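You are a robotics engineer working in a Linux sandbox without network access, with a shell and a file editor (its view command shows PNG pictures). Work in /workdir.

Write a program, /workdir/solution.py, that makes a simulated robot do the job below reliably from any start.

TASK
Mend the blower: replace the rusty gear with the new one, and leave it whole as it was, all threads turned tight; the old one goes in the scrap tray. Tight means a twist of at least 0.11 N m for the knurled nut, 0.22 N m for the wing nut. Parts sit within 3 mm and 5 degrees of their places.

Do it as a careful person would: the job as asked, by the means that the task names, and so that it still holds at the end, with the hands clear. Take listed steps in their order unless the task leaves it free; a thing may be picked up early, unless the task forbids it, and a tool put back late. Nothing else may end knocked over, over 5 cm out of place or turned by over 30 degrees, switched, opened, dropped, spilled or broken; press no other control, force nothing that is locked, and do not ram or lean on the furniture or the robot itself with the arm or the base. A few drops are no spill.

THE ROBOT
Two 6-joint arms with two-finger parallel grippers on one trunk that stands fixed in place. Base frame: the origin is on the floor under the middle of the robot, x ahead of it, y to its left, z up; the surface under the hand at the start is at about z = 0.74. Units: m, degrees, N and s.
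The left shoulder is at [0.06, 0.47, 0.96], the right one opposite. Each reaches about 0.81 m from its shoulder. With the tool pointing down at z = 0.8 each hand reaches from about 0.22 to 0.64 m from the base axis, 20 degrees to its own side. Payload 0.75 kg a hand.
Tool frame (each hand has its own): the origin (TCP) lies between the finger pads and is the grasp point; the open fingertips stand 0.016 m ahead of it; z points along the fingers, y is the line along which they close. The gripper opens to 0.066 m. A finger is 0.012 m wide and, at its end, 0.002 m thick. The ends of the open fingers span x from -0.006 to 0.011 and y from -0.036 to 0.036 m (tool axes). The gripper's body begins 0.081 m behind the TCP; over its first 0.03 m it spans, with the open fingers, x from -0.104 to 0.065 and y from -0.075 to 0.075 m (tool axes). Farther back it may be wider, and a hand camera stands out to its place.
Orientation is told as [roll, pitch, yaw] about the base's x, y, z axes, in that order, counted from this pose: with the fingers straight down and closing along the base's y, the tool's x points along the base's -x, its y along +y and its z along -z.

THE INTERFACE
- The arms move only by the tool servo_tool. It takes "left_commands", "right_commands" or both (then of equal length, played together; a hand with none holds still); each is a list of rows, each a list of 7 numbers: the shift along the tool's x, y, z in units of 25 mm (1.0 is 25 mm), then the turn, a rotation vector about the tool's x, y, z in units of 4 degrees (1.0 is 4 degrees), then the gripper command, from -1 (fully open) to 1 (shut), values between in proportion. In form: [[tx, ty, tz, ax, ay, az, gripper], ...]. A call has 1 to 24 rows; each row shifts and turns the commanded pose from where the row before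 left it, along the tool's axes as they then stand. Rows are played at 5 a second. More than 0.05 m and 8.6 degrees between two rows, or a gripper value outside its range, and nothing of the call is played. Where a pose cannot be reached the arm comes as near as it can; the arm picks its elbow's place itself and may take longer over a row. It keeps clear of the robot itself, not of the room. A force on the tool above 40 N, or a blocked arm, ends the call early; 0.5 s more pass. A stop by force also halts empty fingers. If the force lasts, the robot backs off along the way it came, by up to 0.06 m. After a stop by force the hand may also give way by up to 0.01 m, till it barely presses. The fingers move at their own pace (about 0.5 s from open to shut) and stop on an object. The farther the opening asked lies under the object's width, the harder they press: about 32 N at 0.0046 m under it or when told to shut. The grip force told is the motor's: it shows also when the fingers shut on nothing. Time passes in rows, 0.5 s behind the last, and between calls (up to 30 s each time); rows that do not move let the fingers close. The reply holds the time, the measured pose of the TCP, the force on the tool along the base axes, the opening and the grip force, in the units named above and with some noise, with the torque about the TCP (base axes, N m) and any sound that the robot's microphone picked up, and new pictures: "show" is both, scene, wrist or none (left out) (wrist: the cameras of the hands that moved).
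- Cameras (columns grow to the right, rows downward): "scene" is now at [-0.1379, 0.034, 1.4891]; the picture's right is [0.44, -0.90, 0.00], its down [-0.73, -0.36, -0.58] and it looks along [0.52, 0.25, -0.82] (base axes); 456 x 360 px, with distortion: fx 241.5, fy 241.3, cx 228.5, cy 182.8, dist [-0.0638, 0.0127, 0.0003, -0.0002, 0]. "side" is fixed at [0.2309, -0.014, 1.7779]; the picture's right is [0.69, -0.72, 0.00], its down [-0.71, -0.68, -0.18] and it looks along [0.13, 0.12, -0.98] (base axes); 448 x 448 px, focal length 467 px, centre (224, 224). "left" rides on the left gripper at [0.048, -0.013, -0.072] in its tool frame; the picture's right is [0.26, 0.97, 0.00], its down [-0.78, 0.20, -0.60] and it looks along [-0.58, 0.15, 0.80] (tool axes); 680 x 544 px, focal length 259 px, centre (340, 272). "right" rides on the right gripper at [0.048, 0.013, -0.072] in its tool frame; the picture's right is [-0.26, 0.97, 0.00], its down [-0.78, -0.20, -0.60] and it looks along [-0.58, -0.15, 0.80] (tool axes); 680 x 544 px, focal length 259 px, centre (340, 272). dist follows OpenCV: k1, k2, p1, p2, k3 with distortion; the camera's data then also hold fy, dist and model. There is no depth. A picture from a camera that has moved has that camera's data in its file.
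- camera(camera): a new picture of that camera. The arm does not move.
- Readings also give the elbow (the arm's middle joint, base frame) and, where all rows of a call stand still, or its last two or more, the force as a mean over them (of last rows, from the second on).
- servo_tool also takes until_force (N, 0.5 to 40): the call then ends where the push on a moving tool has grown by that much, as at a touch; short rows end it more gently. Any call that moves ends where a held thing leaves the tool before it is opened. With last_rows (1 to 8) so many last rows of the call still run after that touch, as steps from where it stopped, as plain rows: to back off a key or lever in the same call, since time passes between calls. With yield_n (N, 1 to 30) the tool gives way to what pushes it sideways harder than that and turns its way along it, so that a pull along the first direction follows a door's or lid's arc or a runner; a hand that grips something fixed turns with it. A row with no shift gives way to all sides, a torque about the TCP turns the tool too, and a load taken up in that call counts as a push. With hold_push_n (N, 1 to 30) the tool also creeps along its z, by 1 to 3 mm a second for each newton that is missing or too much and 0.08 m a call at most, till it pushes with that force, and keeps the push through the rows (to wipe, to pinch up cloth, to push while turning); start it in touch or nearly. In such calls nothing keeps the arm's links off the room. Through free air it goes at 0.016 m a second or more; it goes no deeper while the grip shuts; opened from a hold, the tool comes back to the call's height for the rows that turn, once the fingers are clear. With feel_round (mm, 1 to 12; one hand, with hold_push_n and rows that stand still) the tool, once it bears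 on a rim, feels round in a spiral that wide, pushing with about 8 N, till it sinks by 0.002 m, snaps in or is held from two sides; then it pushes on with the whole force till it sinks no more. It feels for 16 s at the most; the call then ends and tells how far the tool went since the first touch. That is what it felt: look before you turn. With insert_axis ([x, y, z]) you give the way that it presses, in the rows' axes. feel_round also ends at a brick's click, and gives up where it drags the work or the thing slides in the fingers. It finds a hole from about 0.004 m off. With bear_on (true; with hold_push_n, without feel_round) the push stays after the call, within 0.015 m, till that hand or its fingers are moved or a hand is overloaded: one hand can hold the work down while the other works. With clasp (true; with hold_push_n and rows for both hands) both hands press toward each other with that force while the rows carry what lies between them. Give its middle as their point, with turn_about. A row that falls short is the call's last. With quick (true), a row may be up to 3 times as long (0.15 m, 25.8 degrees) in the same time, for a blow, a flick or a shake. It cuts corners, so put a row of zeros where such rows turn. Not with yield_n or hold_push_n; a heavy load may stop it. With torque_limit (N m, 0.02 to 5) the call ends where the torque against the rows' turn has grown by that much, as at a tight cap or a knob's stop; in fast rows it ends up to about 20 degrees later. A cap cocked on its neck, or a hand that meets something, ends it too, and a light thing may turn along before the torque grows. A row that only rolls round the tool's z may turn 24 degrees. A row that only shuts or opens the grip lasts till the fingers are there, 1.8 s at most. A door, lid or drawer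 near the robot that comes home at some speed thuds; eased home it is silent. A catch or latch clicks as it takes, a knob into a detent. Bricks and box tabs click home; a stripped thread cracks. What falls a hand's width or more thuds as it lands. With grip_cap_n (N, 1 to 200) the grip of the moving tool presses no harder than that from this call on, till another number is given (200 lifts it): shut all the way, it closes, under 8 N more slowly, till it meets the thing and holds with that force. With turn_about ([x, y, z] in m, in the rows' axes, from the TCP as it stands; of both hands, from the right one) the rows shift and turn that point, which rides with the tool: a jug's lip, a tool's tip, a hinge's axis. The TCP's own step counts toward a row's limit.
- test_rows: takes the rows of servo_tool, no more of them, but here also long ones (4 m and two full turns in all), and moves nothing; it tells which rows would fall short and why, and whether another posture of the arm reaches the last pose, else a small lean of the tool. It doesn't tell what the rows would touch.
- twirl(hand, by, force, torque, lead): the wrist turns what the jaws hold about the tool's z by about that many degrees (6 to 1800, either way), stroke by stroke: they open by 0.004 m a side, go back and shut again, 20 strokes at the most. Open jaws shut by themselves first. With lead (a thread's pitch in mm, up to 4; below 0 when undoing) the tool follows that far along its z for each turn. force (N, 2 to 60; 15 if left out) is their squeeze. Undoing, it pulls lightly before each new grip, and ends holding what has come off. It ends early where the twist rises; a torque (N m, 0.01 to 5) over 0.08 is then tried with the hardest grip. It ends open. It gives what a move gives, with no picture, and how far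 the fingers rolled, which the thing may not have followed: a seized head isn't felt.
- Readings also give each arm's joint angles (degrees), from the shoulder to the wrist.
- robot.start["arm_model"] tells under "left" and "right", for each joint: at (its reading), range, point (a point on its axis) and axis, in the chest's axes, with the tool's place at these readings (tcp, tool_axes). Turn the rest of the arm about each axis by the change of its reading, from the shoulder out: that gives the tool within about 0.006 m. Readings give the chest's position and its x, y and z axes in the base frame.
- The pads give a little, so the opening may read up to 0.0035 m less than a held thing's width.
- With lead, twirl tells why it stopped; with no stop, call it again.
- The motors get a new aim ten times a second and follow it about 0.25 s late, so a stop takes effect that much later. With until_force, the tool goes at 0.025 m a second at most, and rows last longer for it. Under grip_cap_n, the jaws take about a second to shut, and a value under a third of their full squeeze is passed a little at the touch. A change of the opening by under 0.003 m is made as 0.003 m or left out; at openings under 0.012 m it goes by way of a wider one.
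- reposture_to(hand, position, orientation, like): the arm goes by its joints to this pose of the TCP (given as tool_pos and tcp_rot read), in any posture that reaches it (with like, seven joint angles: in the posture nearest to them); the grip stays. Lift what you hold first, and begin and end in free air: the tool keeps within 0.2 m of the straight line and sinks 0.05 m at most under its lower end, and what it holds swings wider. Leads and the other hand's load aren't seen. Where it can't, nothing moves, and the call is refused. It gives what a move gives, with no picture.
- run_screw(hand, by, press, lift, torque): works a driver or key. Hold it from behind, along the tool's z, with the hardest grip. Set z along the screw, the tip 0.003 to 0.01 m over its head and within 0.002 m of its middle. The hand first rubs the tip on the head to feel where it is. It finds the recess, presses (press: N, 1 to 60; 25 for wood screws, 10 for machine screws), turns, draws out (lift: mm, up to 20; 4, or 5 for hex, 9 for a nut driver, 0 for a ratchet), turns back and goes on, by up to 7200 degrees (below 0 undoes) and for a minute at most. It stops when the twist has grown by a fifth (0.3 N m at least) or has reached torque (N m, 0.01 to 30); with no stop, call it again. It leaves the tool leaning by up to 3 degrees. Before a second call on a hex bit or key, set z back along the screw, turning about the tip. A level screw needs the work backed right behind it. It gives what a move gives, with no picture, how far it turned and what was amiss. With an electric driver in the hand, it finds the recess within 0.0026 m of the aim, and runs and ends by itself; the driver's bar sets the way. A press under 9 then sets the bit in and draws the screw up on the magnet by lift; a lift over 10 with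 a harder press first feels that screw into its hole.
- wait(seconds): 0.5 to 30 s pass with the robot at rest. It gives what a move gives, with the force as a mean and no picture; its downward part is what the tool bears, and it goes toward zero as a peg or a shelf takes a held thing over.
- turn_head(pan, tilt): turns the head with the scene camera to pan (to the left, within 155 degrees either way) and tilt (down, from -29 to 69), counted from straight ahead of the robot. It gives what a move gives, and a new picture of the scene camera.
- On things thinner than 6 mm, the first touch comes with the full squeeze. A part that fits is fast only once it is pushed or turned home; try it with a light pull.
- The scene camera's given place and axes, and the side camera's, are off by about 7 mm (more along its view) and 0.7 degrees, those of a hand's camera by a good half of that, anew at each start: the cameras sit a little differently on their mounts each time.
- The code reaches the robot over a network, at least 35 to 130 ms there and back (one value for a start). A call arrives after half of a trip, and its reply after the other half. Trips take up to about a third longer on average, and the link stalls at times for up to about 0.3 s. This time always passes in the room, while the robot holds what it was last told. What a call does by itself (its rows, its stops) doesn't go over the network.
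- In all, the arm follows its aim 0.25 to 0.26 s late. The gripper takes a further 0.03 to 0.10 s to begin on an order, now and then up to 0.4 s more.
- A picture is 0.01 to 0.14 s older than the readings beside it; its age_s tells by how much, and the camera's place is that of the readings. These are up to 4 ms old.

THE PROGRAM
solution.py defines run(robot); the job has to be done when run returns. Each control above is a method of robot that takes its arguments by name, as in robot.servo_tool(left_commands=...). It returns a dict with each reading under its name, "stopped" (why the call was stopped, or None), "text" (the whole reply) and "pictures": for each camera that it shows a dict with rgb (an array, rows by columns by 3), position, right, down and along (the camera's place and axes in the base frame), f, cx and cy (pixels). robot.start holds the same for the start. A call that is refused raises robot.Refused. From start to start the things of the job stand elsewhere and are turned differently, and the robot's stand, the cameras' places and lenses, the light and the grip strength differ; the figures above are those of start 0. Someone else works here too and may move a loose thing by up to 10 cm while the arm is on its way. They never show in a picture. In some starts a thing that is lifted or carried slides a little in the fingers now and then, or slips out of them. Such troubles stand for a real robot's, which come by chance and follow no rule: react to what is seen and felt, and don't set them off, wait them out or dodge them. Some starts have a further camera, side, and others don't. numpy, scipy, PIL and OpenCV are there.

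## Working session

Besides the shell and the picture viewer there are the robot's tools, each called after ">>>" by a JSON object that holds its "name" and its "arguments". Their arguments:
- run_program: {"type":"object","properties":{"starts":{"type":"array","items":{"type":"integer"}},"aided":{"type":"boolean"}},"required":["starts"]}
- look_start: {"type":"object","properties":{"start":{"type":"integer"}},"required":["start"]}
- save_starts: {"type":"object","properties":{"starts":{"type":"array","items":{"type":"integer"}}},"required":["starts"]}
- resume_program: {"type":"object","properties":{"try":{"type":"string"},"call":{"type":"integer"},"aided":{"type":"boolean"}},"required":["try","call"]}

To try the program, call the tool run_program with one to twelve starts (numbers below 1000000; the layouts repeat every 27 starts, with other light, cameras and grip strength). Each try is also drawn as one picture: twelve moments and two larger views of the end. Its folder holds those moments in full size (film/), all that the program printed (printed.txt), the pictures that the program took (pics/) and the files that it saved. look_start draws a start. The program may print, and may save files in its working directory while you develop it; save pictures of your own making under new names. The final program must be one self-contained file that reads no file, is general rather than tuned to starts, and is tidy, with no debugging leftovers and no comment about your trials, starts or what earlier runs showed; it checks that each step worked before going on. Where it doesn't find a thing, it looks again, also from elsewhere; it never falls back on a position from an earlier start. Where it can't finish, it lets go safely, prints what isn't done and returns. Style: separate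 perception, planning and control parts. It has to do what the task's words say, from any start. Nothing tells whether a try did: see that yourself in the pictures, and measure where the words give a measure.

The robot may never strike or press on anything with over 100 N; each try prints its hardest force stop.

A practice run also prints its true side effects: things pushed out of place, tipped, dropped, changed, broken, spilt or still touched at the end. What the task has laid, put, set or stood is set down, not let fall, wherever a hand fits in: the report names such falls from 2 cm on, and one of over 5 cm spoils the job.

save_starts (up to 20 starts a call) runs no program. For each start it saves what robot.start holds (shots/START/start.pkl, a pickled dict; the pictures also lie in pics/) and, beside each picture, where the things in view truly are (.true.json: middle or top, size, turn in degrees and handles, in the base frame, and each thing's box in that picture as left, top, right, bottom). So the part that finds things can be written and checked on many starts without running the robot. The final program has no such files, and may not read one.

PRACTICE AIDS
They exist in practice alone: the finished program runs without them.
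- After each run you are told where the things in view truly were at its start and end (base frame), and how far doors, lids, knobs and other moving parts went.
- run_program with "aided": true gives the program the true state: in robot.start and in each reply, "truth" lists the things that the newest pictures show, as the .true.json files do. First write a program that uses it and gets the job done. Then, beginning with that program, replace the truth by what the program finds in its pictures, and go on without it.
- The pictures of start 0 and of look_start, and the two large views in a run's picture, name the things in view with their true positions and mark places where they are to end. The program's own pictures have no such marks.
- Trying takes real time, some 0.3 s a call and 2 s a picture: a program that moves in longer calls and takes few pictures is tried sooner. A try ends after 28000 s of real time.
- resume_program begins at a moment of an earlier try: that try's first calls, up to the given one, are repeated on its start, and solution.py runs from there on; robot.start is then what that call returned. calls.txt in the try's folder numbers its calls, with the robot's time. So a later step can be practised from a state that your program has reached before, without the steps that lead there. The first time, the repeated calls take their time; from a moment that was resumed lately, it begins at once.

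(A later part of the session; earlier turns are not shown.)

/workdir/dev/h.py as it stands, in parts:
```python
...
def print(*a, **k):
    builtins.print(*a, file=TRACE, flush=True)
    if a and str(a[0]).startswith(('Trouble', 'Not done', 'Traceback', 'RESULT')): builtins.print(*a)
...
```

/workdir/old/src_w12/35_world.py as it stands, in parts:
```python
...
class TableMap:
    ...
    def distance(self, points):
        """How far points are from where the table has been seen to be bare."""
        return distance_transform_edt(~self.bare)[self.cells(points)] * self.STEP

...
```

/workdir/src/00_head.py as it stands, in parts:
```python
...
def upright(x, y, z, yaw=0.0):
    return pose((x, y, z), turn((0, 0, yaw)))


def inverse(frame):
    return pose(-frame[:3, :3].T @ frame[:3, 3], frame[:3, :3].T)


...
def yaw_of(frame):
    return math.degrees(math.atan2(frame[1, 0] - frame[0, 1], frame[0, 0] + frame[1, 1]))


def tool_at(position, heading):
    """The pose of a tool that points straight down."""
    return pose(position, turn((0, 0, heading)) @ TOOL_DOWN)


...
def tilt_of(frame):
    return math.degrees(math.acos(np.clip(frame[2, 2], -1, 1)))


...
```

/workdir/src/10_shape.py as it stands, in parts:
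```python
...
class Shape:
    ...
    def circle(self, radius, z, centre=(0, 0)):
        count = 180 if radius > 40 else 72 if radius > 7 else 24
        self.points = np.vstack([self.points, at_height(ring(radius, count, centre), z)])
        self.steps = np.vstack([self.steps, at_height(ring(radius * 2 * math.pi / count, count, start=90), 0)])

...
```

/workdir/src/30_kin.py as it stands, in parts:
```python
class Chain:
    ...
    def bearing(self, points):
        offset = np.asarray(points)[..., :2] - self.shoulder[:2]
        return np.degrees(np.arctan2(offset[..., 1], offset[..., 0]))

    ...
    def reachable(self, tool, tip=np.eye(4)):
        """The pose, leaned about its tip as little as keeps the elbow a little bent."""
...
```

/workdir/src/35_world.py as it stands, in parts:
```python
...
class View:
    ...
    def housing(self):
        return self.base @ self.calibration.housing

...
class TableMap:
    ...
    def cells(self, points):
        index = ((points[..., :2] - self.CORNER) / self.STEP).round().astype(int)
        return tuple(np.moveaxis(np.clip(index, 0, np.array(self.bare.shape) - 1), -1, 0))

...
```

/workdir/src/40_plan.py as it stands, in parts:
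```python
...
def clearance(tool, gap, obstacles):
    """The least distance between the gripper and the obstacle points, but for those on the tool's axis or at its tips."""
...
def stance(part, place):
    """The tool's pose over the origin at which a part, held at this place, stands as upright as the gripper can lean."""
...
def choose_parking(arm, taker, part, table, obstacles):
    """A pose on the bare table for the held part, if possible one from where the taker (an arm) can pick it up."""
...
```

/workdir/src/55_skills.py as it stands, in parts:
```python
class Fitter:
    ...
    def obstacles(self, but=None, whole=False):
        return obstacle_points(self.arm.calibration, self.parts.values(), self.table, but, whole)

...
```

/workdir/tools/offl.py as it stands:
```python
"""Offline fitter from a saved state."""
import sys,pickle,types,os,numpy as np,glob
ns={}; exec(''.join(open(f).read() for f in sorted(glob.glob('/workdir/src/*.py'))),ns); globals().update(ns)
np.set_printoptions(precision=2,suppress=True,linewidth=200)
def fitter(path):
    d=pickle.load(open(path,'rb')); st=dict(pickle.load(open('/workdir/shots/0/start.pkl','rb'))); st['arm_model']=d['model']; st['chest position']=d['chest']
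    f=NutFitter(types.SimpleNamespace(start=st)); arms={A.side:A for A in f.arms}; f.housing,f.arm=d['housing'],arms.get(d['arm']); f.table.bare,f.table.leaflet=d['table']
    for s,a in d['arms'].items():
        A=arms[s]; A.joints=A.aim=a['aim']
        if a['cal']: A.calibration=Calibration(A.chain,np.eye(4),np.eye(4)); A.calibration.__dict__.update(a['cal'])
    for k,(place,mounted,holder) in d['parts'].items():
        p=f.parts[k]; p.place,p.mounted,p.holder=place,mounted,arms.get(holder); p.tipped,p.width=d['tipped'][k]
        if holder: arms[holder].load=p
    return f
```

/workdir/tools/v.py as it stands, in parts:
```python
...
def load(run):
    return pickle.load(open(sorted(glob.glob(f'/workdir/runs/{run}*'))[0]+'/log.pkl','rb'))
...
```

```bash
cd /workdir; cat src/57_nuts.py src/50_control.py
```

```text
class NutFitter(Fitter):
    """Also runs nuts off and on. A wing nut is turned by its ears, and pinched only where it is nearly loose."""

    EAR_SLACK = {1: 36.0, -1: 50.0}

    def sight_nut(self, nut):
        """Learns how far up its stud a nut is, and where its ears stand."""
        view, expected = self.watch(), nut.place
        turns = [(0, 0, angle) for angle in range(-90, 90, 6)] if nut.period else [(0, 0, 0)]
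        if not view.sight(nut, (0.5, 0.5, 1.0), (0.5, 0.5, 5), (0, 0, 6), turns):
            raise Trouble(f'the {nut.name} is not on its thread')
        seen = nut.place
        height = seen[2, 3] + np.clip((expected[2, 3] - seen[2, 3]) / 2, -0.7, 0.7)
        nut.place = upright(*nut.seat[:2, 3], height, yaw_of(seen))
        nut.unwound += wrap(yaw_of(seen) - yaw_of(expected), 180) if nut.period else 0.0

    def come_to_nut(self, nut):
        self.arm.grip(nut.grip.gap)
        point = apply(self.frame(nut), (0, 0, 50))
        if norm((self.arm.tool[:3, 3] - point)[:2]) > 5:
            self.carry(tool_at(point, self.arm.chain.bearing(point)))
            self.sight_nut(nut)

    def approach_nut(self, nut, sense, pinch):
        """Brings the open fingers round a nut, with the wrist rolled back for a stroke in this sense."""
        arm, start = self.arm, -sense * SWIVEL_LIMIT

        def target(height):
            return arm.chain.reachable(tool_at(apply(self.frame(nut), (0, 0, height)), heading_of(arm.tool)))

        def astride():
            return start + sense * (sense * (arm.swivel + yaw_of(self.frame(nut)) - heading_of(arm.tool) - start) % 180)

        arm.grip(nut.grip.gap if pinch else 26)
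        if nut.period:
            arm.travel(target(48), 12)
            for _ in range(3):
                arm.spin(astride())
                self.sight_nut(nut)
                if abs(wrap(astride() - arm.swivel, 180)) < (6 if pinch else 15):
                    break
        else:
            arm.spin(start)
            self.sight_nut(nut)
        if pinch:
            arm.lower(target(nut.grip.z))
            arm.settle(target(nut.grip.z), 0.8, 1.3)
        else:
            arm.travel(target(28), 8)
            arm.settle(target(26), 1.5, 3)
        if norm(arm.miss(target(nut.grip.z if pinch else 26))[:3]) > (3 if pinch else 5):
            raise Trouble(f'the hand did not get down to the {nut.name}')

    def turn_nut(self, nut, swivel, slack=0.0, **options):
        """Rolls the wrist to this swivel; the nut follows after the slack. False if the wrist was stopped."""
        before = self.arm.swivel
        done = self.arm.spin(swivel, **options)
        angle = math.copysign(max(abs(self.arm.swivel - before) - slack, 0), swivel - before)
        nut.place, nut.unwound = nut.place @ upright(0, 0, angle / 360 * THREAD_PITCH, angle), nut.unwound + angle
        return done

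    def stroke(self, nut, sense, pinch, **options):
        """Turns a nut as far as the wrist rolls, counter-clockwise for sense 1. False if the wrist was stopped."""
        self.approach_nut(nut, sense, pinch)
        if pinch:
            self.close_on(nut)
        self.arm.ease()
        ahead = sense * wrap(yaw_of(self.frame(nut)) - heading_of(self.arm.tool), 180)
        return self.turn_nut(nut, sense * SWIVEL_LIMIT, 0 if pinch else self.EAR_SLACK[sense] + ahead, **options)

    def leave_ears(self, sense):
        self.arm.spin(self.arm.swivel - 20 * sense)

    def lift_nut(self, nut):
        """Tries whether the pinched nut comes away with a light pull and without sliding; if not, it is left on its stud."""
        arm, place, tool = self.arm, nut.place, self.arm.tool
        self.take(nut)
        if arm.lift(10, 4, 1.5) and arm.opening > nut.width - 1.2:
            return True
        self.check_hold()
        arm.lower(tool)
        arm.ease()
        self.release(place, True)
        return False

    def unscrew(self, nut):
        """Ends with the nut in the fingers. One that has jammed or sunk back at the thread's end is first run on a little."""
        jammed = nut.unwound > THREAD_LENGTH
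        self.come_to_nut(nut)
        for _ in range(30):
            pinch = not nut.period or nut.unwound > THREAD_LENGTH - 500
            if jammed:
                nut.unwound = min(nut.unwound, THREAD_LENGTH)
                self.stroke(nut, -1, pinch, torque_limit=nut.tight)
            jammed = not self.stroke(nut, 1, pinch, **{'torque_limit': 0.25} if nut.unwound > THREAD_LENGTH - 360 else {})
            if not pinch:
                self.leave_ears(1)
            elif nut.unwound > THREAD_LENGTH + 30 and not jammed:
                if self.lift_nut(nut):
                    return
                jammed = True
        raise Trouble(f'the {nut.name} does not come off')

    def start_nut(self, nut):
        """Sets the held nut on its stud and turns it until it is seen to have gone down the thread."""
        arm, housing = self.arm, self.arm.calibration.housing
        heading = arm.heading_for(apply(housing @ nut.seat, (0, 0, 30)), SWIVEL_LIMIT - 2)
        goal = nut.seat @ upright(0, 0, 0, heading - heading_of(arm.tool) + yaw_of(self.frame(nut)) - yaw_of(housing))
        for offset in SEARCH_OFFSETS[:5]:
            self.come_over(goal)
            self.line_up(goal, nut.gates[0] + 3)
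            arm.lower(pose((*offset, 0)) @ self.over_seat(goal, nut.seat[2, 3] + 7), 4, 4, 1.5)
            arm.ease(4)
            turned = arm.spin(-SWIVEL_LIMIT, torque_limit=nut.tight)
            arm.ease()
            self.sight_held(self.watch())
            if turned and self.height(nut) < nut.gates[0] - 2:
                return self.release_on_pins()
            arm.spin(SWIVEL_LIMIT - 2)
        raise Trouble(f'the {nut.name} does not catch its thread')

    def tighten(self, nut):
        """Turns on in small steps until the wrist bears twice the twist that counts as tight, beyond its friction."""
        arm = self.arm
        while arm.swivel > -SWIVEL_LIMIT:
            self.turn_nut(nut, -arm.chain.roll_sign * arm.aim[5] - 2)
            if arm.torque[2] > 2 * nut.tight + 0.08:
                return True
            if arm.stop:
                break
        return False

    def screw_down(self, nut):
        """Runs a started nut down its thread and tightens it."""
        arm, pinch = self.arm, not nut.period
        self.come_to_nut(nut)
        for _ in range(24):
            near = nut.place[2, 3] - nut.seat[2, 3] < 2.2
            tight = not self.stroke(nut, -1, pinch, rate=8 if near else 24, torque_limit=nut.tight) and self.tighten(nut)
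            if not pinch:
                self.leave_ears(-1)
            if tight:
                arm.grip(nut.grip.gap)
                arm.rise(30)
                self.sight_nut(nut)
                if nut.place[2, 3] - nut.seat[2, 3] > 2:
                    raise Trouble(f'the {nut.name} has seized above its seat')
                return
        raise Trouble(f'the {nut.name} does not get tight')


# ======================================================================================
# Control
# ======================================================================================

class Trouble(Exception):
    """A step did not work."""


class Arm:
    """One arm. Poses given to it are true poses of the tool; it makes up for offsets and joint friction."""

    def __init__(self, robot, side):
        self.robot, self.side, self.chain = robot, side, Chain(robot.start, side)
        self.calibration, self.load, self.gap, self.aim_known = None, None, FULL_OPENING, False
        self.senses, self.home = np.zeros(6), tool_at(self.chain.shoulder * (0, 1, 0) + (330, 0, 1070), 0)
        self.read(robot.start)
        self.aim = self.joints

    def read(self, reply):
        def reading(name):
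            return np.asarray(reply[f'{self.side}_{name}'], float)

        rotation = Rotation.from_euler('xyz', reading('tcp_rot'), degrees=True).as_matrix() @ TOOL_DOWN
        self.told = pose(reading('tool_pos') * 1000, rotation)
        self.joints = self.chain.solve(self.told, reading('joint angles')[Chain.JOINTS])
        self.force, self.torque = reading('wrist_force'), reading('wrist_torque')
        self.opening, self.squeeze = 1000 * float(reading('opening')), float(reading('finger_force'))
        self.reply = reply
        frame, slopes = self.chain.motion(self.joints)
        wrist = apply(frame, self.chain.wrist)
        self.moments = (np.degrees(slopes[:3]).T + np.cross(slopes[3:].T, wrist - frame[:3, 3]))[:3] @ self.force / 1000
        self.reach = norm((wrist - self.chain.shoulder)[:2]) / 1000

    @property
    def push(self):
        """The downward push of the tool in newtons, beyond the friction of a sinking shoulder."""
        return -(self.moments[1] + 0.6) / self.reach - 1.5

    @property
    def pull(self):
        """The upward pull, beyond the friction of a rising shoulder."""
        return (self.moments[1] - 1.1) / self.reach - 3.2

    @property
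    def tool(self):
        return self.calibration.tool(self.joints)

    @property
    def tip(self):
        """The point that is steered, as a pose in the tool's frame: the foot of the load, if there is one."""
        return pose(self.load.place[:3, 3]) if self.load else np.eye(4)

    @property
    def swivel(self):
        return -self.chain.roll_sign * self.joints[5]

    @property
    def stop(self):
        """Why the last call was stopped; empty if it was not."""
        return self.reply['stopped'] or ''

    def heading_for(self, point, swivel):
        """The heading of the tool over a point at which the wrist is rolled so far."""
        heading = self.chain.bearing(point)
        return heading + swivel + self.chain.roll_sign * self.joints_for(tool_at(point, heading))[5]

    def joints_for(self, tool):
        joints = self.calibration.joints_for(tool, self.chain.guess(tool))
        joints[5] = wrap(joints[5])
        return joints

    def leads(self, joints, senses):
        """How far the aim of each joint has to lead it for it to turn in these senses (-1 to 1)."""
        reach = norm((apply(self.chain.forward(joints), self.chain.wrist) - self.chain.shoulder)[:2]) / 1000
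        forward = np.array([0.14, 0.35 - 1.3 * reach, 0.1, 0.1, 0.3, 0.15])
        backward = np.array([-0.15, -0.45 - 4.0 * reach, -0.75, -0.1, -0.2, -0.2])
        return (forward + backward) / 2 + senses * (forward - backward) / 2

    def reposture(self, told):
        """Goes through free air to a pose as the readings tell it, by a call that makes the commanded pose known."""
        angles = Rotation.from_matrix(told[:3, :3] @ TOOL_DOWN).as_euler('xyz', degrees=True)
        like = np.insert(self.chain.solve(told, self.joints * (1, 1, 1, 1, 1, told is not self.home)), 2, 0)
        self.read(self.robot.reposture_to(hand=self.side, position=(told[:3, 3] / 1000).tolist(),
                                          orientation=angles.tolist(), like=like.tolist()))
        self.aim, self.aim_known = self.chain.solve(told, self.joints), not self.stop

    def play(self, aims, **options):
        """Plays one row for each aim (six joint angles). False if the robot stopped short."""
        for first in range(0, len(aims), 24):
            rows, last = [], self.chain.forward(self.aim)
            for aim in aims[first:first + 24]:
                following = self.chain.forward(aim)
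                step, last = inverse(last) @ following, following
                rows.append([*(step[:3, 3] / 25), *(turn_vector(step) / 4), 1 - 2 * self.gap / FULL_OPENING])
            self.read(self.robot.servo_tool(**{f'{self.side}_commands': np.array(rows).tolist()}, **options))
            if self.stop or 'out of reach' in self.reply['text']:
                self.aim, self.aim_known = self.joints, False
                return False
            self.aim = aims[first:first + 24][-1]
        return True

    def ramp(self, first, aim, shift=30.0, angle=7.5):
        """Aims that lead from the first to this one, with the tool on a straight line."""
        change = aim - first
        start, *_, end = frames = [self.chain.forward(first + share * change) for share in np.linspace(0, 1, 7)]
        swing = 6 * max(norm(difference(*pair)[3:]) for pair in zip(frames, frames[1:]))
        count = max(1, math.ceil(max(norm(end[:3, 3] - start[:3, 3]) / shift, swing / angle)))
        aims = []
        for share in np.arange(1, count) / count:
            guess = first + share * change
            position = start[:3, 3] + share * (end[:3, 3] - start[:3, 3])
            aims.append(self.chain.solve(pose(position, self.chain.forward(guess)[:3, :3]), guess))
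        return aims + [aim]

    def step(self, target):
        """One short move toward the target. Sideways errors are taken up by the stiff joints alone."""
        frame, slopes = self.chain.motion(self.joints, self.tip)
        error = difference(self.chain.forward(self.joints_for(target)) @ self.tip, frame)
        outward = unit(np.r_[(frame[:3, 3] - self.chain.shoulder)[:2], 0])
        error[:3] -= 0.3 * (error[:3] @ outward) * outward
        wanted = np.zeros(6)
        wanted[2] = np.linalg.solve(slopes, error * (0, 0, 1, 0, 0, 0))[2] * np.clip((self.joints[2] - 40) / 15, 0, 1)
        wanted[[0, 1, 4]] = np.linalg.solve(slopes[:3, [0, 1, 4]], error[:3] - slopes[:3, 2] * wanted[2])
        wanted *= min(1.0, 8 / max(np.abs(wanted).max(), 1e-9))
        wanted[5] = (error[5] - slopes[5] @ wanted) / slopes[5, 5]
        lead = self.aim - self.joints
        turning = np.abs(wanted) > (0.03, 0.12, 0.25, np.inf, np.inf, 0.3)
        senses = np.where(turning, np.sign(wanted), self.senses)
        edge = self.leads(self.joints, senses * (0.6, 0.75, 0.7, 0, 0, 1))
        jumps = turning & ((senses != self.senses) | (np.arange(6) == 0)) & (senses * (edge - lead) > 0)
        if jumps[1]:
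            lead[4] = self.leads(self.joints, -0.7 * senses[1])[4]
        lead[jumps], self.senses = edge[jumps], senses
        wanted[5] *= turning[5]
        start, pan = self.joints + lead, self.joints[0]
        done = self.play((self.ramp(self.aim, start) if jumps[1] else []) + self.ramp(start, start + wanted, 8, 6))
        if not self.aim_known and abs(self.joints[0] - pan) > 0.1:
            self.aim = np.r_[self.joints[0] + self.leads(self.joints, np.sign(self.joints[0] - pan))[0], self.aim[1:]]
        return done

    def miss(self, target):
        return difference(target @ self.tip, self.tool @ self.tip)

    def travel(self, target, shift=30.0):
        """Moves on a straight line, by so many millimetres a row; it ends within a few of the target."""
        goal = self.joints_for(self.chain.reachable(target, self.tip))
        if (goal < self.chain.limits[:, 0] - 2).any() or (goal > self.chain.limits[:, 1] + 2).any():
            raise Trouble(f'the {self.side} arm cannot reach where it should go')
        self.senses = np.where(np.abs(goal - self.joints) > 0.4, np.sign(goal - self.joints), 0)
        start = self.joints + self.leads(self.joints, self.senses)
        if not self.play(self.ramp(self.aim, start) + self.ramp(start, goal + self.leads(goal, self.senses), shift)):
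            raise Trouble(f'the {self.side} arm was stopped on its way')

    def rise(self, height, shift=10.0):
        self.travel(raised(self.tool, height), shift)

    def settle(self, target, tolerance, slack=1.0):
        """Steps until the tool is within tolerance of the target sideways, and within slack in height."""
        for _ in range(8):
            miss = self.miss(target)
            if norm(miss[:2]) < tolerance and abs(miss[2]) < slack and abs(miss[5]) < 1.5 * tolerance:
                return True
            if self.push > 12:
                break
            self.step(target if abs(miss[2]) > slack / 2 else raised(target, -miss[2]))
        return False

    def lower(self, target, beyond=0.0, force=5.0, stride=2.5):
        """Sinks to the target in ever shorter steps, and so far beyond it. False if something bears the tool before."""
        for _ in range(50):
            height = -self.miss(target)[2]
            if height < 0.7 - beyond:
                return True
            if not self.step(raised(target, max(height - max(0.45 * height, stride), -beyond))):
                return False
            if self.push > force * (1 if height + self.miss(target)[2] < 0.5 else 2):
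                return False
        return False

    def lift(self, height, force=5.0, stride=2.5):
        """Rises in short steps. False if something holds the tool back."""
        target = raised(self.tool, height)
        for _ in range(30):
            left = self.miss(target)[2]
            if left < 1.5:
                return True
            if not self.step(raised(target, min(0.0, stride - left))):
                return False
            if self.pull > force and left - self.miss(target)[2] < 0.5:
                return False
        return False

    def ease(self, push=None):
        """Takes the strain off the joints, or leaves only a downward push of so many newtons."""
        self.senses = np.zeros(6)
        lead = self.leads(self.joints, self.senses)
        if push is not None:
            lead[1:3] = self.leads(self.joints, np.array([0, 1, 0, 0, 0, 0]))[1:3] + push * self.reach * np.array([0.21, 0.05])
        self.play(self.ramp(self.aim, self.joints + lead))

    def feel_round(self):
        """Circles under a light push until a load that bears on a rim slips in, and pushes it on."""
        self.ease(2)
        self.play([self.aim] * 2, hold_push_n=2, feel_round=3)
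        self.aim, self.aim_known = self.joints, False
        self.ease()

    def spin(self, swivel, rate=24.0, **options):
        """Rolls the wrist alone, by so many degrees a row. False if it was stopped."""
        change = np.r_[np.zeros(5), -self.chain.roll_sign * swivel - self.aim[5]]
        count = max(1, math.ceil(abs(change[5]) / rate + 1e-6))
        return self.play([self.aim + change * row / count for row in range(1, count + 1)], **options)

    def grip(self, gap):
        self.gap = float(np.clip(gap, 0, FULL_OPENING))
        self.play([self.aim] * 2)
```

```bash
cd /workdir; export PYTHONPATH=tools:$PYTHONPATH; grep -n "class TableMap" -A75 src/35_world.py; cat > /tmp/b.py <<'E'
from offl import *
import glob,sys
ims=[]
for d,s in (('runs/064_start49','s07'),('runs/064_start49','s15'),('runs/064_start6','s07'),('runs/064_start16','s07')):
    f=fitter(f'{d}/{s}.state')
    A=f.arm=f.arms[0]; g=f.parts['rusty']; g.place=inverse(tool_at((0,0,38),0)); g.holder=A; g.mounted=False; A.load=g
    ob=f.obstacles(whole=True)
    fr=choose_parking(A,f.arms[1],g,f.table,ob)
    room=f.table.room(ob)
    im=np.clip(room*4,0,255).astype(np.uint8); im=cv2.cvtColor(im,cv2.COLOR_GRAY2BGR)
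    P=f.table.points.reshape(*room.shape,3)
    for a,c in zip(f.arms,((0,0,255),(255,0,0))):
        D=a.chain.distance(f.table.points).reshape(room.shape)
        im[np.abs(D-595)<3]=c
        im[np.abs(D-650)<2]=c
    i,j=f.table.cells(ob); im[i,j]=(0,160,0)
    i,j=f.table.cells(fr[None,:3,3]); cv2.circle(im,(int(j[0]),int(i[0])),5,(0,255,255),1)
    print(room.shape,P[0,0],P[-1,-1], {k:p.place[:2,3].round() for k,p in f.parts.items() if not p.mounted})
    ims.append(cv2.resize(im[::-1,::-1],None,fx=3,fy=3,interpolation=0))
cv2.imwrite('out/a.png',np.vstack([np.hstack(ims[:2]),np.hstack(ims[2:])]))
E
python /tmp/b.py
```

```text
303:class TableMap:
304-    """Where the table has been seen to be bare, and where the standing leaflet covers it."""
305-
306-    STEP, CORNER = 10.0, np.array([150.0, -800.0])
307-
308-    def __init__(self):
309-        self.bare, self.leaflet = np.zeros((2, 70, 161), bool)
310-        self.points = at_height(np.argwhere(~self.bare) * self.STEP + self.CORNER, TABLE_TOP)
311-
312-    def update(self, view):
313-        ahead = apply(view.base, self.points)
314-        pixels = view.picture.project(ahead)
315-        seen = (ahead[:, 2] > 20) & view.picture.inside(pixels, 3) & (pixels[:, 1] < 0.75 * len(view.picture.rgb))
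316-        seen[seen] = np.isinf(cast(view.around(), np.zeros(3), unit(ahead[seen]))[0])
317-        seen = cv2.erode(seen.reshape(self.bare.shape).astype(np.uint8), np.ones((3, 3))) > 0
318-        for cells, material, least in ((self.bare, 'table', 0.25), (self.leaflet, 'paper', 0.6)):
319-            likeness = view.picture.shows(MATERIAL[material], ahead).reshape(cells.shape).astype(np.float32)
320-            cells[seen] = cv2.medianBlur(likeness, 3)[seen] > least
321-
322-    def leaflet_points(self):
323-        return np.vstack([self.points[self.leaflet.ravel()] + UP * height for height in (80, 160)])
324-
325-    def cells(self, points):
326-        index = ((points[..., :2] - self.CORNER) / self.STEP).round().astype(int)
327-        return tuple(np.moveaxis(np.clip(index, 0, np.array(self.bare.shape) - 1), -1, 0))
328-
329-    def surrounds(self, points, radius):
330-        """Whether points lie on the bare table, or in a gap of it that is within this radius."""
331-        beyond = distance_transform_edt(~self.bare) * self.STEP > radius
332-        return distance_transform_edt(~beyond)[self.cells(points)] * self.STEP > radius - self.STEP
333-
334-    def room(self, obstacles):
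335-        """For each cell, the distance to the nearest obstacle point or unknown ground."""
336-        free = np.pad(self.bare[1:-1, 1:-1], 1)
337-        free[self.cells(obstacles)] = False
338-        return distance_transform_edt(free) * self.STEP
(70, 161) [ 150. -800.  740.] [840. 800. 740.] {'knurl': array([361., 241.]), 'crank': array([366., 382.]), 'bridge': array([521., 445.]), 'wheel': array([383., 525.]), 'rusty': array([0., 0.]), 'new': array([456., 336.]), 'tray': array([ 504., -270.]), 'inner': array([491., 249.]), 'outer': array([426., 438.])}
(70, 161) [ 150. -800.  740.] [840. 800. 740.] {'rusty': array([0., 0.]), 'tray': array([ 504., -270.])}
(70, 161) [ 150. -800.  740.] [840. 800. 740.] {'knurl': array([502., 370.]), 'crank': array([427., 558.]), 'bridge': array([339., 635.]), 'wheel': array([531., 561.]), 'rusty': array([0., 0.]), 'new': array([426., 456.]), 'tray': array([354., -90.]), 'inner': array([366., 380.]), 'outer': array([530., 455.])}
(70, 161) [ 150. -800.  740.] [840. 800. 740.] {'knurl': array([310., 282.]), 'crank': array([462., 342.]), 'bridge': array([518., 427.]), 'wheel': array([388., 417.]), 'rusty': array([0., 0.]), 'new': array([396., 234.]), 'tray': array([ 378., -246.]), 'inner': array([310., 199.]), 'outer': array([490., 217.])}
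```

View /workdir/out/a.png

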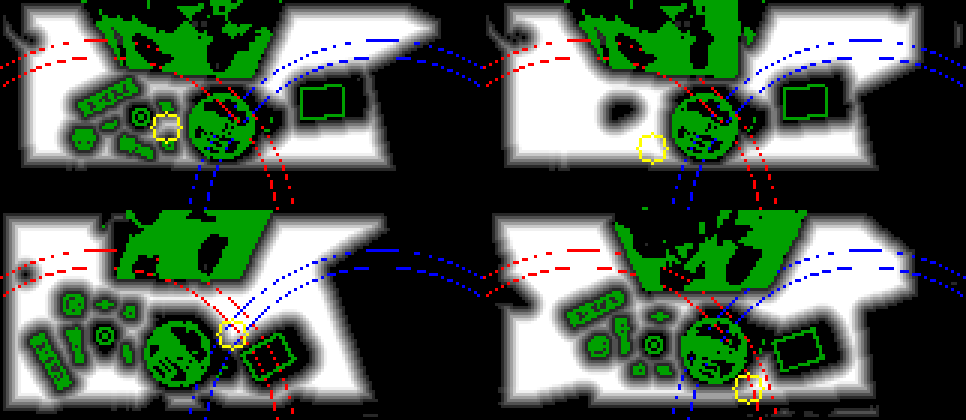

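```bash
cd /workdir; grep -n -i "rusty\|SAVED s07\|SAVED s08\|SAVED s15" runs/064_start49/trace.txt | cut -c1-200 | head -40; ls runs/064_start49; ls shots | head -50
```

```text
256:SAVED s07 call 517 t 645.5
257: grasp rusty gear [call 517 t 646]
259:   #73 rusty gear sup 0.69 len 216 col 0.75 d [-0.  -0.   0.2] [-0.1  0.2  0.1] at [ 0.5 -0.  52.2] yaw 0.1 tilt 0.2
262:   #74 rusty gear sup 0.72 len 214 col 0.76 d [ 0.  -0.  -0.1] [-0.3 -0.1  0. ] at [ 0.5 -0.  52.1] yaw 0.1 tilt 0.4
269:   #75 rusty gear (held) sup 0.82 len 293 col 0.68 d [0.1 0.2 0.1] [ 0.6 -0.3 -0. ] at [  1.4  -3.1 160.4] yaw -1.0 tilt 1.4
271:   #77 rusty gear (held) sup 0.80 len 282 col 0.38 d [0.  0.  0.1] [0.  0.1 0. ] at [164.2 -49.4  16.6] yaw -133.6 tilt 2.1
273:   #78 rusty gear sup 0.76 len 291 col 0.41 d [ 0.6  0.7 -3. ] [-0. -0. -0.] at [166.5 -48.3   2. ] yaw -134.0 tilt 0.0
274:Done: take off the rusty gear.
275:SAVED s08 call 554 t 687.3
772:SAVED s15 call 1475 t 1713.8
780: find rusty gear [call 1493 t 1744]
781:   #225 rusty gear sup 0.55 len 131 col 0.45 d [ 1.4 -4.8  1.5] [0.  0.  2.2] at [167.4 -49.6   3.4] yaw -133.5 tilt 0.0
782: grasp rusty gear [call 1498 t 1752]
783:   #226 rusty gear sup 0.61 len 228 col 0.42 d [ 0.  -1.  -0.8] [-0.   0.  -0.2] at [166.7 -48.9   2.6] yaw -133.7 tilt 0.0
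785:   #227 rusty gear sup 0.78 len 309 col 0.43 d [ 0.2 -0.1 -0.9] [-0.   0.1 -0. ] at [166.5 -49.    1.7] yaw -133.7 tilt 0.1
789:   #228 rusty gear (held) sup 0.75 len 272 col 0.43 d [ 0.3 -0.  -0.6] [-0.2  0.2 -0. ] at [170.1 -49.1   8.7] yaw -133.7 tilt 0.9
794:   #230 rusty gear (held) sup 0.62 len 222 col 0.75 d [ 0.1 -0.  -0.4] [0.2 0.3 0. ] at [303.  203.1  14.5] yaw -166.1 tilt 1.0
796:   #231 rusty gear sup 0.54 len 205 col 0.73 d [-0.2 -0.2  0.1] [ 0.  -0.  -0.3] at [301.9 204.5   3.6] yaw -166.4 tilt 0.0
798:   #233 rusty gear sup 0.47 len 87 col 0.72 d [ 1.  -0.6 -4.1] [-0.  -0.   0.1] at [300.9 204.9  -0.5] yaw -166.3 tilt 0.0
799:Done: put the rusty gear in the scrap tray.
calls.txt
film
film.png
log.pkl
pics
plays.pkl
printed.txt
s00.state
s01.state
s02.state
s03.state
s04.state
s05.state
s06.state
s07.state
s08.state
s09.state
s10.state
s11.state
s12.state
s13.state
s14.state
s15.state
s16.state
solution.py
t01.state
t02.state
trace.txt
0
1
10
11
12
13
14
15
16
17
18
19
2
20
21
22
23
24
25
26
3
4
5
6
7
8
9
```

```bash
cd /workdir; sed -n 1,302p src/35_world.py
```

```text
# How high on a part's axis the tool's origin goes, the opening that holds it, and the opening to come with.
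Grip = namedtuple('Grip', 'z width gap')

# A place at which a fallen part can be pinched: a point in it, the line along which the jaws close, and the opening.
Hold = namedtuple('Hold', 'point line width')


class Part:
    """A thing of the job. Its place is in the tool's frame while held, in the housing's while mounted,
    and else in the base frame; None until it has been seen. Its gates are the heights at which it meets a
    pin on its way down to its seat, and it looks the same after a turn by its period (0: by any angle).
    A nut has the twist (N m) that counts as tight, and the angle by which it has been unwound.
    A part is tipped while it may lie in another way than upright; its rests are the turns that lead to such ways."""

    def __init__(self, name, shape, grip=None, seat=None, gates=(), period=0, teeth=0, tight=0.0, rests=(), holds=()):
        self.name, self.shapes, self.grip, self.seat, self.gates = name, [shape(False), shape(True)], grip, seat, gates
        self.period, self.teeth, self.tight, self.rests, self.holds = period, teeth, tight, [(0, 0, 0), *rests], holds
        self.place, self.mounted, self.holder, self.tipped = seat, seat is not None, None, False
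        self.unwound, self.width = 0.0, 0.0
        self.radius = np.linalg.norm(self.shape.corners[:, :2], axis=1).max()
        self.middle = (self.shape.corners.min(axis=0) + self.shape.corners.max(axis=0)) / 2

    @property
    def shape(self):
        return self.shapes[int(self.tipped)]

    def frame(self, calibration):
        """Its pose in the base frame."""
        if self.holder:
            return self.holder.tool @ self.place
        return calibration.housing @ self.place if self.mounted else self.place

    def resting(self, rotation):
        """Its pose, so turned, on level ground with its middle over the origin."""
        return pose((*-(rotation @ self.middle)[:2], -(self.shape.corners @ rotation[2]).min()), rotation)

    def lying(self, point, step):
        """For each way in which it may rest, its poses at a point of the ground, at turns so far apart."""
        for rest in self.rests if self.tipped else self.rests[:1]:
            period = 360 if rest[0] % 180 or rest[1] else self.period if self.period > 90 else 1
            yield [upright(*point, yaw) @ self.resting(turn(rest))
                   for yaw in range(0, period, step * (1 if self.period >= 180 and not self.tight else 2))]


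def job_parts():
    along_x, along_y, along_z = np.eye(3)
    gear = dict(grip=Grip(38, 15, 30), seat=upright(GEAR_X, 0, 52), gates=[PIN_TOP], teeth=36,
                rests=[(16, 0, 0), (105, 0, 0), (127, 0, 0), (180, 0, 0)],
                holds=[Hold((0, 0, 27), along_y, 15), Hold((0, 0, 4), along_y, 56.5)])
    parts = {
        'knurl': Part('knurled nut', knurled_nut_shape, Grip(19, 28.7, 52), upright(POST_X, 0, 131), [POST_TOP],
                      tight=0.11, rests=[(90, 0, 0), (180, 0, 0)], holds=[Hold((0, 0, 8.5), along_y, 29)]),
        'crank': Part('crank', crank_shape, Grip(18, 31.4, 42), upright(POST_X, 0, HUB_TOP, -90), [POST_TOP, SQUARE_TOP],
                      360, rests=[(87, 0, 0), (-87, 0, 0), (0, 206, 0)],
                      holds=[Hold((0, 0, 7), along_y, 31.4), Hold((78.5, 0, 42), along_x, 22), Hold((78.5, 0, 42), along_y, 22),
                             Hold((35, 0, 4), along_y, 15), Hold((35, 0, 4), along_z, 7.8)]),
        'bridge': Part('gear bridge', bridge_shape, Grip(17.3, 37.4, 54), upright(BRIDGE_X, 0, 86),
                       [POST_TOP, SQUARE_TOP, HUB_TOP, STUD_TOP, PIN_TOP], 360,
                       rests=[(90, 0, 0), (0, 16, 0), (0, -16, 0)],
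                       holds=[Hold((x, 0, 4), line, width) for x in (0, -20, 20, -45, 45)
                              for line, width in ((along_y, 37.4), (along_z, 8))]),
        'wheel': Part('crank wheel', wheel_shape, Grip(62, 23.4, 40), upright(POST_X, 0, 62), [POST_TOP], 90, 40,
                      rests=[(14, 0, 0), (108, 0, 0), (180, 0, 0)],
                      holds=[Hold((0, 0, 50), along_y, 23.4), Hold((0, 0, 32), along_y, 23.4)]),
        'rusty': Part('rusty gear', partial(gear_shape, 'rust'), **gear),
        'new': Part('new gear', partial(gear_shape, 'brass'), **gear),
        'tray': Part('scrap tray', tray_shape, period=180),
    }
    for key, x in zip(('inner', 'outer'), STUD_XS):
        parts[key] = Part(f'{key} wing nut', wing_nut_shape, Grip(19.5, 16.7, 30), upright(x, 0, 94), [STUD_TOP], 180,
                          tight=0.22, rests=[(16, 0, 0), (101, 0, 0), (114, 0, 0)],
                          holds=[Hold((0, 0, 8), along_y, 16.7), Hold((0, 0, 18.5), along_x, 44)])
    parts['new'].place, parts['new'].mounted = None, False
    return parts


class View:
    """A hand camera's picture, with the poses (in the camera's frame) at which things should appear."""

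    def __init__(self, arm, picture, parts):
        self.arm, self.picture, self.parts = arm, picture, parts
        self.joints, self.opening, self.calibration = arm.joints, arm.opening, arm.calibration

    @property
    def tool(self):
        return inverse(self.calibration.mount)

    @property
    def base(self):
        return self.tool @ inverse(self.calibration.tool(self.joints))

    @property
    def housing(self):
        return self.base @ self.calibration.housing

    def carrier(self, part):
        return self.tool if part.holder else self.housing if part.mounted else self.base

    def carried(self):
        fingers = [(FINGER_SCREENS[side], self.tool @ pose((0, side * self.opening / 2, 0))) for side in (-1, 1)]
        return fingers + [(part.shape, self.tool @ part.place) for part in self.parts if part.holder is self.arm]

    def around(self, but=None):
        """Everything that is known, but for one part."""
        resting = [(part.shape, self.carrier(part) @ part.place) for part in self.parts
                   if not part.holder and part.place is not None]
        return [(shape, frame) for shape, frame in [(HOUSING, self.housing)] + resting + self.carried()
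                if but is None or shape is not but.shape]

    def sight_fingers(self):
        """Learns how the camera sits on the gripper."""
        told = inverse(self.calibration.told_mount)
        _, guess = best_match(self.picture, [(finger_outline(self.opening, 0.35), np.eye(4))], [], [told],
                              lattice((12, 12, 14), 1), 70)
        fit = fit_shape(self.picture, finger_outline(self.opening), guess, spread(4, 0.3),
                        [(BACKDROP, np.eye(4))], centre=told)
        if fit.support > 0.85:
            self.calibration.saw_fingers(fit)
        return fit.support > 0.85

    def fit_housing(self, doubt):
        expected, covariance = self.calibration.expect_housing(self.joints, doubt)
        riders = [(part.shape, part.place) for part in self.parts if part.mounted]
        guess, error = expected, math.sqrt(np.trace(covariance[:3, :3]))
        if error > 8:
            swing, reach = (48, (130, 130, 0)) if doubt > 30 else (16, (60, 60, 24))
            _, guess = best_match(self.picture, [(HOUSING, np.eye(4))] + riders, self.carried(),
                                  [expected @ upright(0, 0, 0, yaw) for yaw in range(-swing, swing + 1, 4)],
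                                  lattice(reach, 3) @ expected[:3, :3].T)
        spans = (8, 6, 4, 3, 2.5, 2) if error > 2 else (4, 2.5, 2)
        return fit_shape(self.picture, HOUSING, guess, np.linalg.inv(4 * covariance), self.carried(), riders,
                         spans, expected)

    def sight_housing(self):
        """Learns from the housing's edges where it and the camera are, allowing that it may have been moved."""
        self.calibration.moved_to(self.joints)
        best, best_doubt = None, None
        for doubt in (0.1, 3, 15, 50):
            fit = self.fit_housing(doubt)
            if best is None or fit.support > best.support + 0.06:
                best, best_doubt = fit, doubt
            if best.support > 0.76:
                break
        if best.support > 0.62:
            self.calibration.saw_housing(self.joints, best, best_doubt)
        return best.support > 0.62

    def fit_part(self, part, guess, prior):
        others = self.around(part) + [(BACKDROP, np.eye(4))] * bool(part.holder)
        phases = np.array([0, -120, 120]) / part.teeth if part.teeth else [0]
        return max((fit_shape(self.picture, part.shape, guess @ upright(0, 0, 0, phase), prior, others, spans=(5, 3, 2, 2))
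                    for phase in phases), key=lambda fit: fit.length)

    def match(self, part, frames, shifts):
        return best_match(self.picture, [(part.shape, np.eye(4))], self.around(part), frames, shifts)

    def best_fit(self, part, guesses, shift, angle):
        """Fits a part from each guess, with shift and angle as the errors to expect. If the best fit is good, the
        part takes its place. Gives the share of the edges that were found then, and else 0."""
        fit = max((self.fit_part(part, guess, spread(shift, angle, guess)) for guess in guesses),
                  key=lambda fit: fit.length * fit.support)
        colour = self.match(part, [fit.pose], np.zeros((1, 3)))[0]
        if fit.length < 25 or min(fit.support, colour) < 0.25 or fit.support + colour < 0.85:
            return 0.0
        part.place = inverse(self.carrier(part)) @ fit.pose
        if part.period == 90 and not part.holder:
            pitch = 360 / part.teeth
            part.place = part.place @ upright(0, 0, 0, pitch * round(square_angle(self.picture, fit.pose) / pitch))
        return fit.support

    def guesses(self, part, reach, turns):
        """Where a part should appear, and where its colours match best within reach and at the turns (in its own axes)."""
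        guesses = [self.carrier(part) @ part.place]
        if any(reach) or len(turns) > 1:
            pivot = pose((0, 0, part.grip.z - 10)) if part.grip else np.eye(4)
            frames = [guesses[0] @ pivot @ pose(rotation=turn(vector)) @ inverse(pivot) for vector in turns]
            matched = self.match(part, frames, lattice(reach, max(1.0, max(reach) / 16)) @ guesses[0][:3, :3].T)[1]
            guesses += [matched @ pose(slide) for slide in lattice((reach[0] * (part.period == 360), 0, 0), 4)]
        return guesses

    def sight(self, part, shift, angle, reach=(0, 0, 0), turns=((0, 0, 0),)):
        return self.best_fit(part, self.guesses(part, reach, turns), shift, angle)

    def sight_held(self, part):
        """Learns how a part sits in the fingers, also after it has slid or swung."""
        place, pads, usual = part.place, pose((3, 0, 12)), 0.5 if part.teeth else 0.7
        if self.sight(part, 1.5, 2.5) > usual:
            return True
        part.place = place
        guesses = [self.tool @ pads @ pose((slide, 0, 0), turn((0, angle, 0))) @ inverse(pads) @ place
                   for angle in range(-28, 29, 4) for slide in (0, -4, 4)]
        spins = [(0, 0, angle) for angle in range(-40, 41, 5) if part.period == 180]
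        guesses += self.guesses(part, (8, 8, 8), [place[1, :3] * angle for angle in range(-60, 61, 5)] + spins)
        if self.best_fit(part, guesses, 1.5, 2.5) > usual - 0.25:
            return True
        part.place = place
        return False

    def sight_loose(self, part, reach=14):
        turns = [(0, 0, angle) for angle in (range(-12, 13, 3) if part.period > 90 else [0])]
        found = self.sight(part, (2, 2, 2.5), (0.6, 0.6, 4), (reach, reach, 4), turns)
        if found:
            part.place = upright(*part.place[:3, 3], yaw_of(part.place))
        return found

    def search(self, part, centre, reach, allowed):
        """Looks all over the ground round a place, where that is allowed (a test on points). The part takes the
        best match's place if that is good."""
        base, centre = self.base, np.r_[centre[:2], TABLE_TOP]
        points = centre + lattice((reach, reach, 0), np.clip(part.radius / 7, 3, 5))
        points[:, 2] = ground(points, self.calibration.housing)
        points = points[allowed(points)]
        if not len(points):
            return False
        self.picture.blank(self.around(part), 0.25 * part.tipped)
        breadth, height = np.median(np.ptp(part.shape.corners, axis=0)) + 25, inverse(base)[2, 3] - TABLE_TOP - HOUSING_TOP
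        self.picture.blank_wide(int(self.picture.focal[0] * breadth / height))
        score, frame = best_match(self.picture, [(part.shape, np.eye(4))], [],
                                  [base @ frame for frames in part.lying(centre, 15) for frame in frames],
                                  (points - centre) @ base[:3, :3].T, 30)
        self.picture.unblank()
        if score > 0.3:
            part.place = inverse(base) @ frame
        return score > 0.3


def ground(points, housing):
    """The height of what lies under points: the blower's housing or the table."""
    return TABLE_TOP + HOUSING_TOP * (np.linalg.norm(points[..., :2] - housing[:2, 3], axis=-1) < 103)


class Recogniser:
    """Makes out from two views how a tipped part lies. A match is a score with a pose in the base frame."""

    def __init__(self, views, part):
        self.part, self.views = part, [(view, view.base) for view in views]
        for view in views:
            view.picture.blank(view.around(part), 0.25)

    def match(self, frame, shifts):
        scores = np.mean([stencil_scores(view.picture, *stencil(view.picture, [(self.part.shape, base @ frame)], view.carried(), 26),
                                         shifts @ base[:3, :3].T) for view, base in self.views], axis=0)
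        return scores.max(), pose(frame[:3, 3] + shifts[scores.argmax()], frame[:3, :3])

    def rough_matches(self, point):
        """The best match for each way of resting, and the best one that is turned well away from it."""
        reach = 28 if self.part.period == 360 else 18
        shifts = np.vstack([lattice((reach, reach, 0), reach / 6) + UP * height for height in (0, 9, 18)])
        for frames in self.part.lying(point, 10):
            matches = sorted((self.match(frame, shifts) for frame in frames), key=lambda match: -match[0])
            yield matches[0]
            yield from [match for match in matches if abs(difference(match[1], matches[0][1])[5]) > 60][:1]

    def tumble(self, match):
        """Turns the part this way and that while its colours match better."""
        middle, shifts = pose(self.part.middle), lattice((3, 3, 3), 1.5)
        for angle in (14, 10, 6):
            for axis in np.eye(6)[3:]:
                frames = [nudged(match[1] @ middle, axis * sense * angle) @ inverse(middle) for sense in (-1, 1)]
                match = max([match] + [self.match(frame, shifts) for frame in frames], key=lambda other: other[0])
        return match

    def fit(self, frame):
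        """Fits the edges in each view in turn. Gives a score, the pose, and whether both edges and colours bear it out."""
        covariance, fits = np.linalg.inv(spread(3, 8)), []
        for view, base in 2 * self.views:
            both, guess = np.kron(np.eye(2), base[:3, :3]), base @ frame
            prior = np.linalg.inv(both @ covariance @ both.T)
            if len(fits) < 2:
                guess = fit_shape(view.picture, self.part.shape, guess, prior, view.around(self.part), spans=(7, 5, 4)).pose
            fits.append(view.fit_part(self.part, guess, prior))
            frame = inverse(base) @ fits[-1].pose
            covariance = both.T @ np.linalg.inv(fits[-1].information + 0.3 * prior) @ both + np.eye(6)
        support, length, holes = np.mean([(fit.support, fit.length, fit.holes) for fit in fits[2:]], axis=0)
        colour = self.match(frame, lattice((1, 1, 1), 1))[0]
        return support * math.sqrt(length) * colour * (1 + holes), frame, min(support, colour) > 0.3

    def recognise(self, point):
        """If the part is made out near this point of the ground, it takes that place, and is no longer tipped if it stands."""
        matches = list(self.rough_matches(point))
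        least = 0.6 * max(score for score, _ in matches)
        matches = [self.match(frame, lattice((3, 3, 4.5), 1.5)) for score, frame in matches if score >= least]
        fits = [self.fit(frame) for match in matches for _, frame in (match, self.tumble(match))]
        _, frame, good = max(fits, key=lambda fit: fit[0], default=(0, None, False))
        if not good:
            return False
        self.part.tipped = tilt_of(frame) > 10 or frame[2, 3] > TABLE_TOP + 6
        self.part.place = frame if self.part.tipped else upright(*frame[:3, 3], yaw_of(frame))
        return True


def spot(picture, bodies, period, step, known=()):
    """A rough pose on the table of these bodies, from the head camera, apart from known ones; None if not seen."""
    camera = inverse(picture.told)
    picture.blank([(shape, camera @ frame) for shape, frame in known])
    frames = [camera @ upright(420, 0, TABLE_TOP, yaw) for yaw in range(0, period or 1, 12)]
    score, frame = best_match(picture, bodies, [], frames, lattice((250, 650, 0), step) @ camera[:3, :3].T)
    return picture.told @ frame if score > 0.3 else None
```

```bash
cd /workdir; export PYTHONPATH=tools:$PYTHONPATH; cat > /tmp/c.py <<'E'
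from offl import *
import glob,sys
for d,s in (('runs/064_start49','s07'),):
    f=fitter(f'{d}/{s}.state')
    A=f.arm=f.arms[0]; g=f.parts['rusty']; g.place=inverse(tool_at((0,0,38),0)); g.holder=A; g.mounted=False; A.load=g
    ob=f.obstacles(whole=True); ob0=f.obstacles()
    room=f.table.room(ob)
    print(f.housing[:3,3], yaw_of(f.housing))
    xs=range(250,380,10); ys=range(40,-140,-10)
    print('    ',*['%4d'%y for y in ys])
    for x in xs[::-1]:
        print('%4d'%x,*['%4d'%room[f.table.cells(np.array([x,y]))] for y in ys])
    tool=stance(g,g.place)
    for spot in ((320,-70,740),(300,-50,740),(290,-30,740)):
        spot=np.array(spot,float)
        print(spot,A.chain.distance(spot))
        for sw in range(-150,151,30):
            there=upright(*spot,A.chain.bearing(spot)+sw)@tool
            r=A.chain.reachable(there)
            print(sw, '%.0f %.0f lean %.1f'%(clearance(r,30,ob),clearance(r,30,ob0),180-tilt_of(r)))
E
python /tmp/c.py; python - <<'E'
import json,glob
for s in range(27):
    f=glob.glob(f'/workdir/shots/{s}/pics/*scene.true.json')[0]
    t=json.load(open(f)); t=t if isinstance(t,list) else t['things']
    if s==0: print([x['name'] for x in t])
E
```

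```text
[423.57  66.68 740.11] -111.27957784671042
       40   30   20   10    0  -10  -20  -30  -40  -50  -60  -70  -80  -90 -100 -110 -120 -130
 370    0    0    0    0    0    0    0    0    0   10   14   22   30   30   30   31   36   42
 360    0    0    0    0    0    0    0    0    0   10   20   28   36   40   40   41   44   50
 350    0    0    0    0    0    0    0    0   10   14   22   31   41   50   50   50   53   58
 340    0    0    0    0    0    0    0    0   10   20   28   36   44   53   60   60   63   67
 330    0    0    0    0    0    0    0   10   14   22   31   41   50   58   60   60   60   60
 320    0    0    0    0    0   10   10   14   22   28   36   44   50   50   50   50   50   50
 310    0    0    0   10   10   14   20   22   28   36   40   40   40   40   40   40   40   40
 300   10   10   10   14   20   22   28   30   30   30   30   30   30   30   30   30   30   30
 290   20   20   20   20   20   20   20   20   20   20   20   20   20   20   20   20   20   20
 280   10   10   10   10   10   10   10   10   10   10   10   10   10   10   10   10   10   10
 270    0    0    0    0    0    0    0    0    0    0    0    0    0    0    0    0    0    0
 260    0    0    0    0    0    0    0    0    0    0    0    0    0    0    0    0    0    0
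 250    0    0    0    0    0    0    0    0    0    0    0    0    0    0    0    0    0    0
[320. -70. 740.] 599.3796960191427
-150 5 27 lean 2.8
-120 2 15 lean 2.8
-90 3 20 lean 2.8
-60 4 21 lean 2.8
-30 0 15 lean 3.0
0 10 27 lean 3.0
30 5 27 lean 3.0
60 0 13 lean 3.0
90 0 13 lean 3.0
120 0 13 lean 2.8
150 0 13 lean 2.8
[300. -50. 740.] 572.7617480244294
-150 4 26 lean 0.0
-120 10 22 lean 0.0
-90 13 29 lean 0.0
-60 6 21 lean 0.0
-30 11 21 lean 0.0
0 19 34 lean 0.0
30 4 26 lean 0.0
60 1 15 lean 0.0
90 1 15 lean 0.0
120 1 15 lean 0.0
150 11 21 lean 0.0
[290. -30. 740.] 550.4125906990137
-150 7 19 lean 0.0
-120 8 24 lean 0.0
-90 13 30 lean 0.0
-60 4 25 lean 0.0
-30 22 25 lean 0.0
0 20 32 lean 0.0
30 1 18 lean 0.0
60 1 15 lean 0.0
90 1 16 lean 0.0
120 1 15 lean 0.0
150 22 28 lean 0.0
['blower housing', 'new gear', 'crank wheel', 'gear bridge', 'crank', 'knurled nut', 'wing nut', 'wing nut', 'rusty gear', 'tray', 'scrap tray']
```

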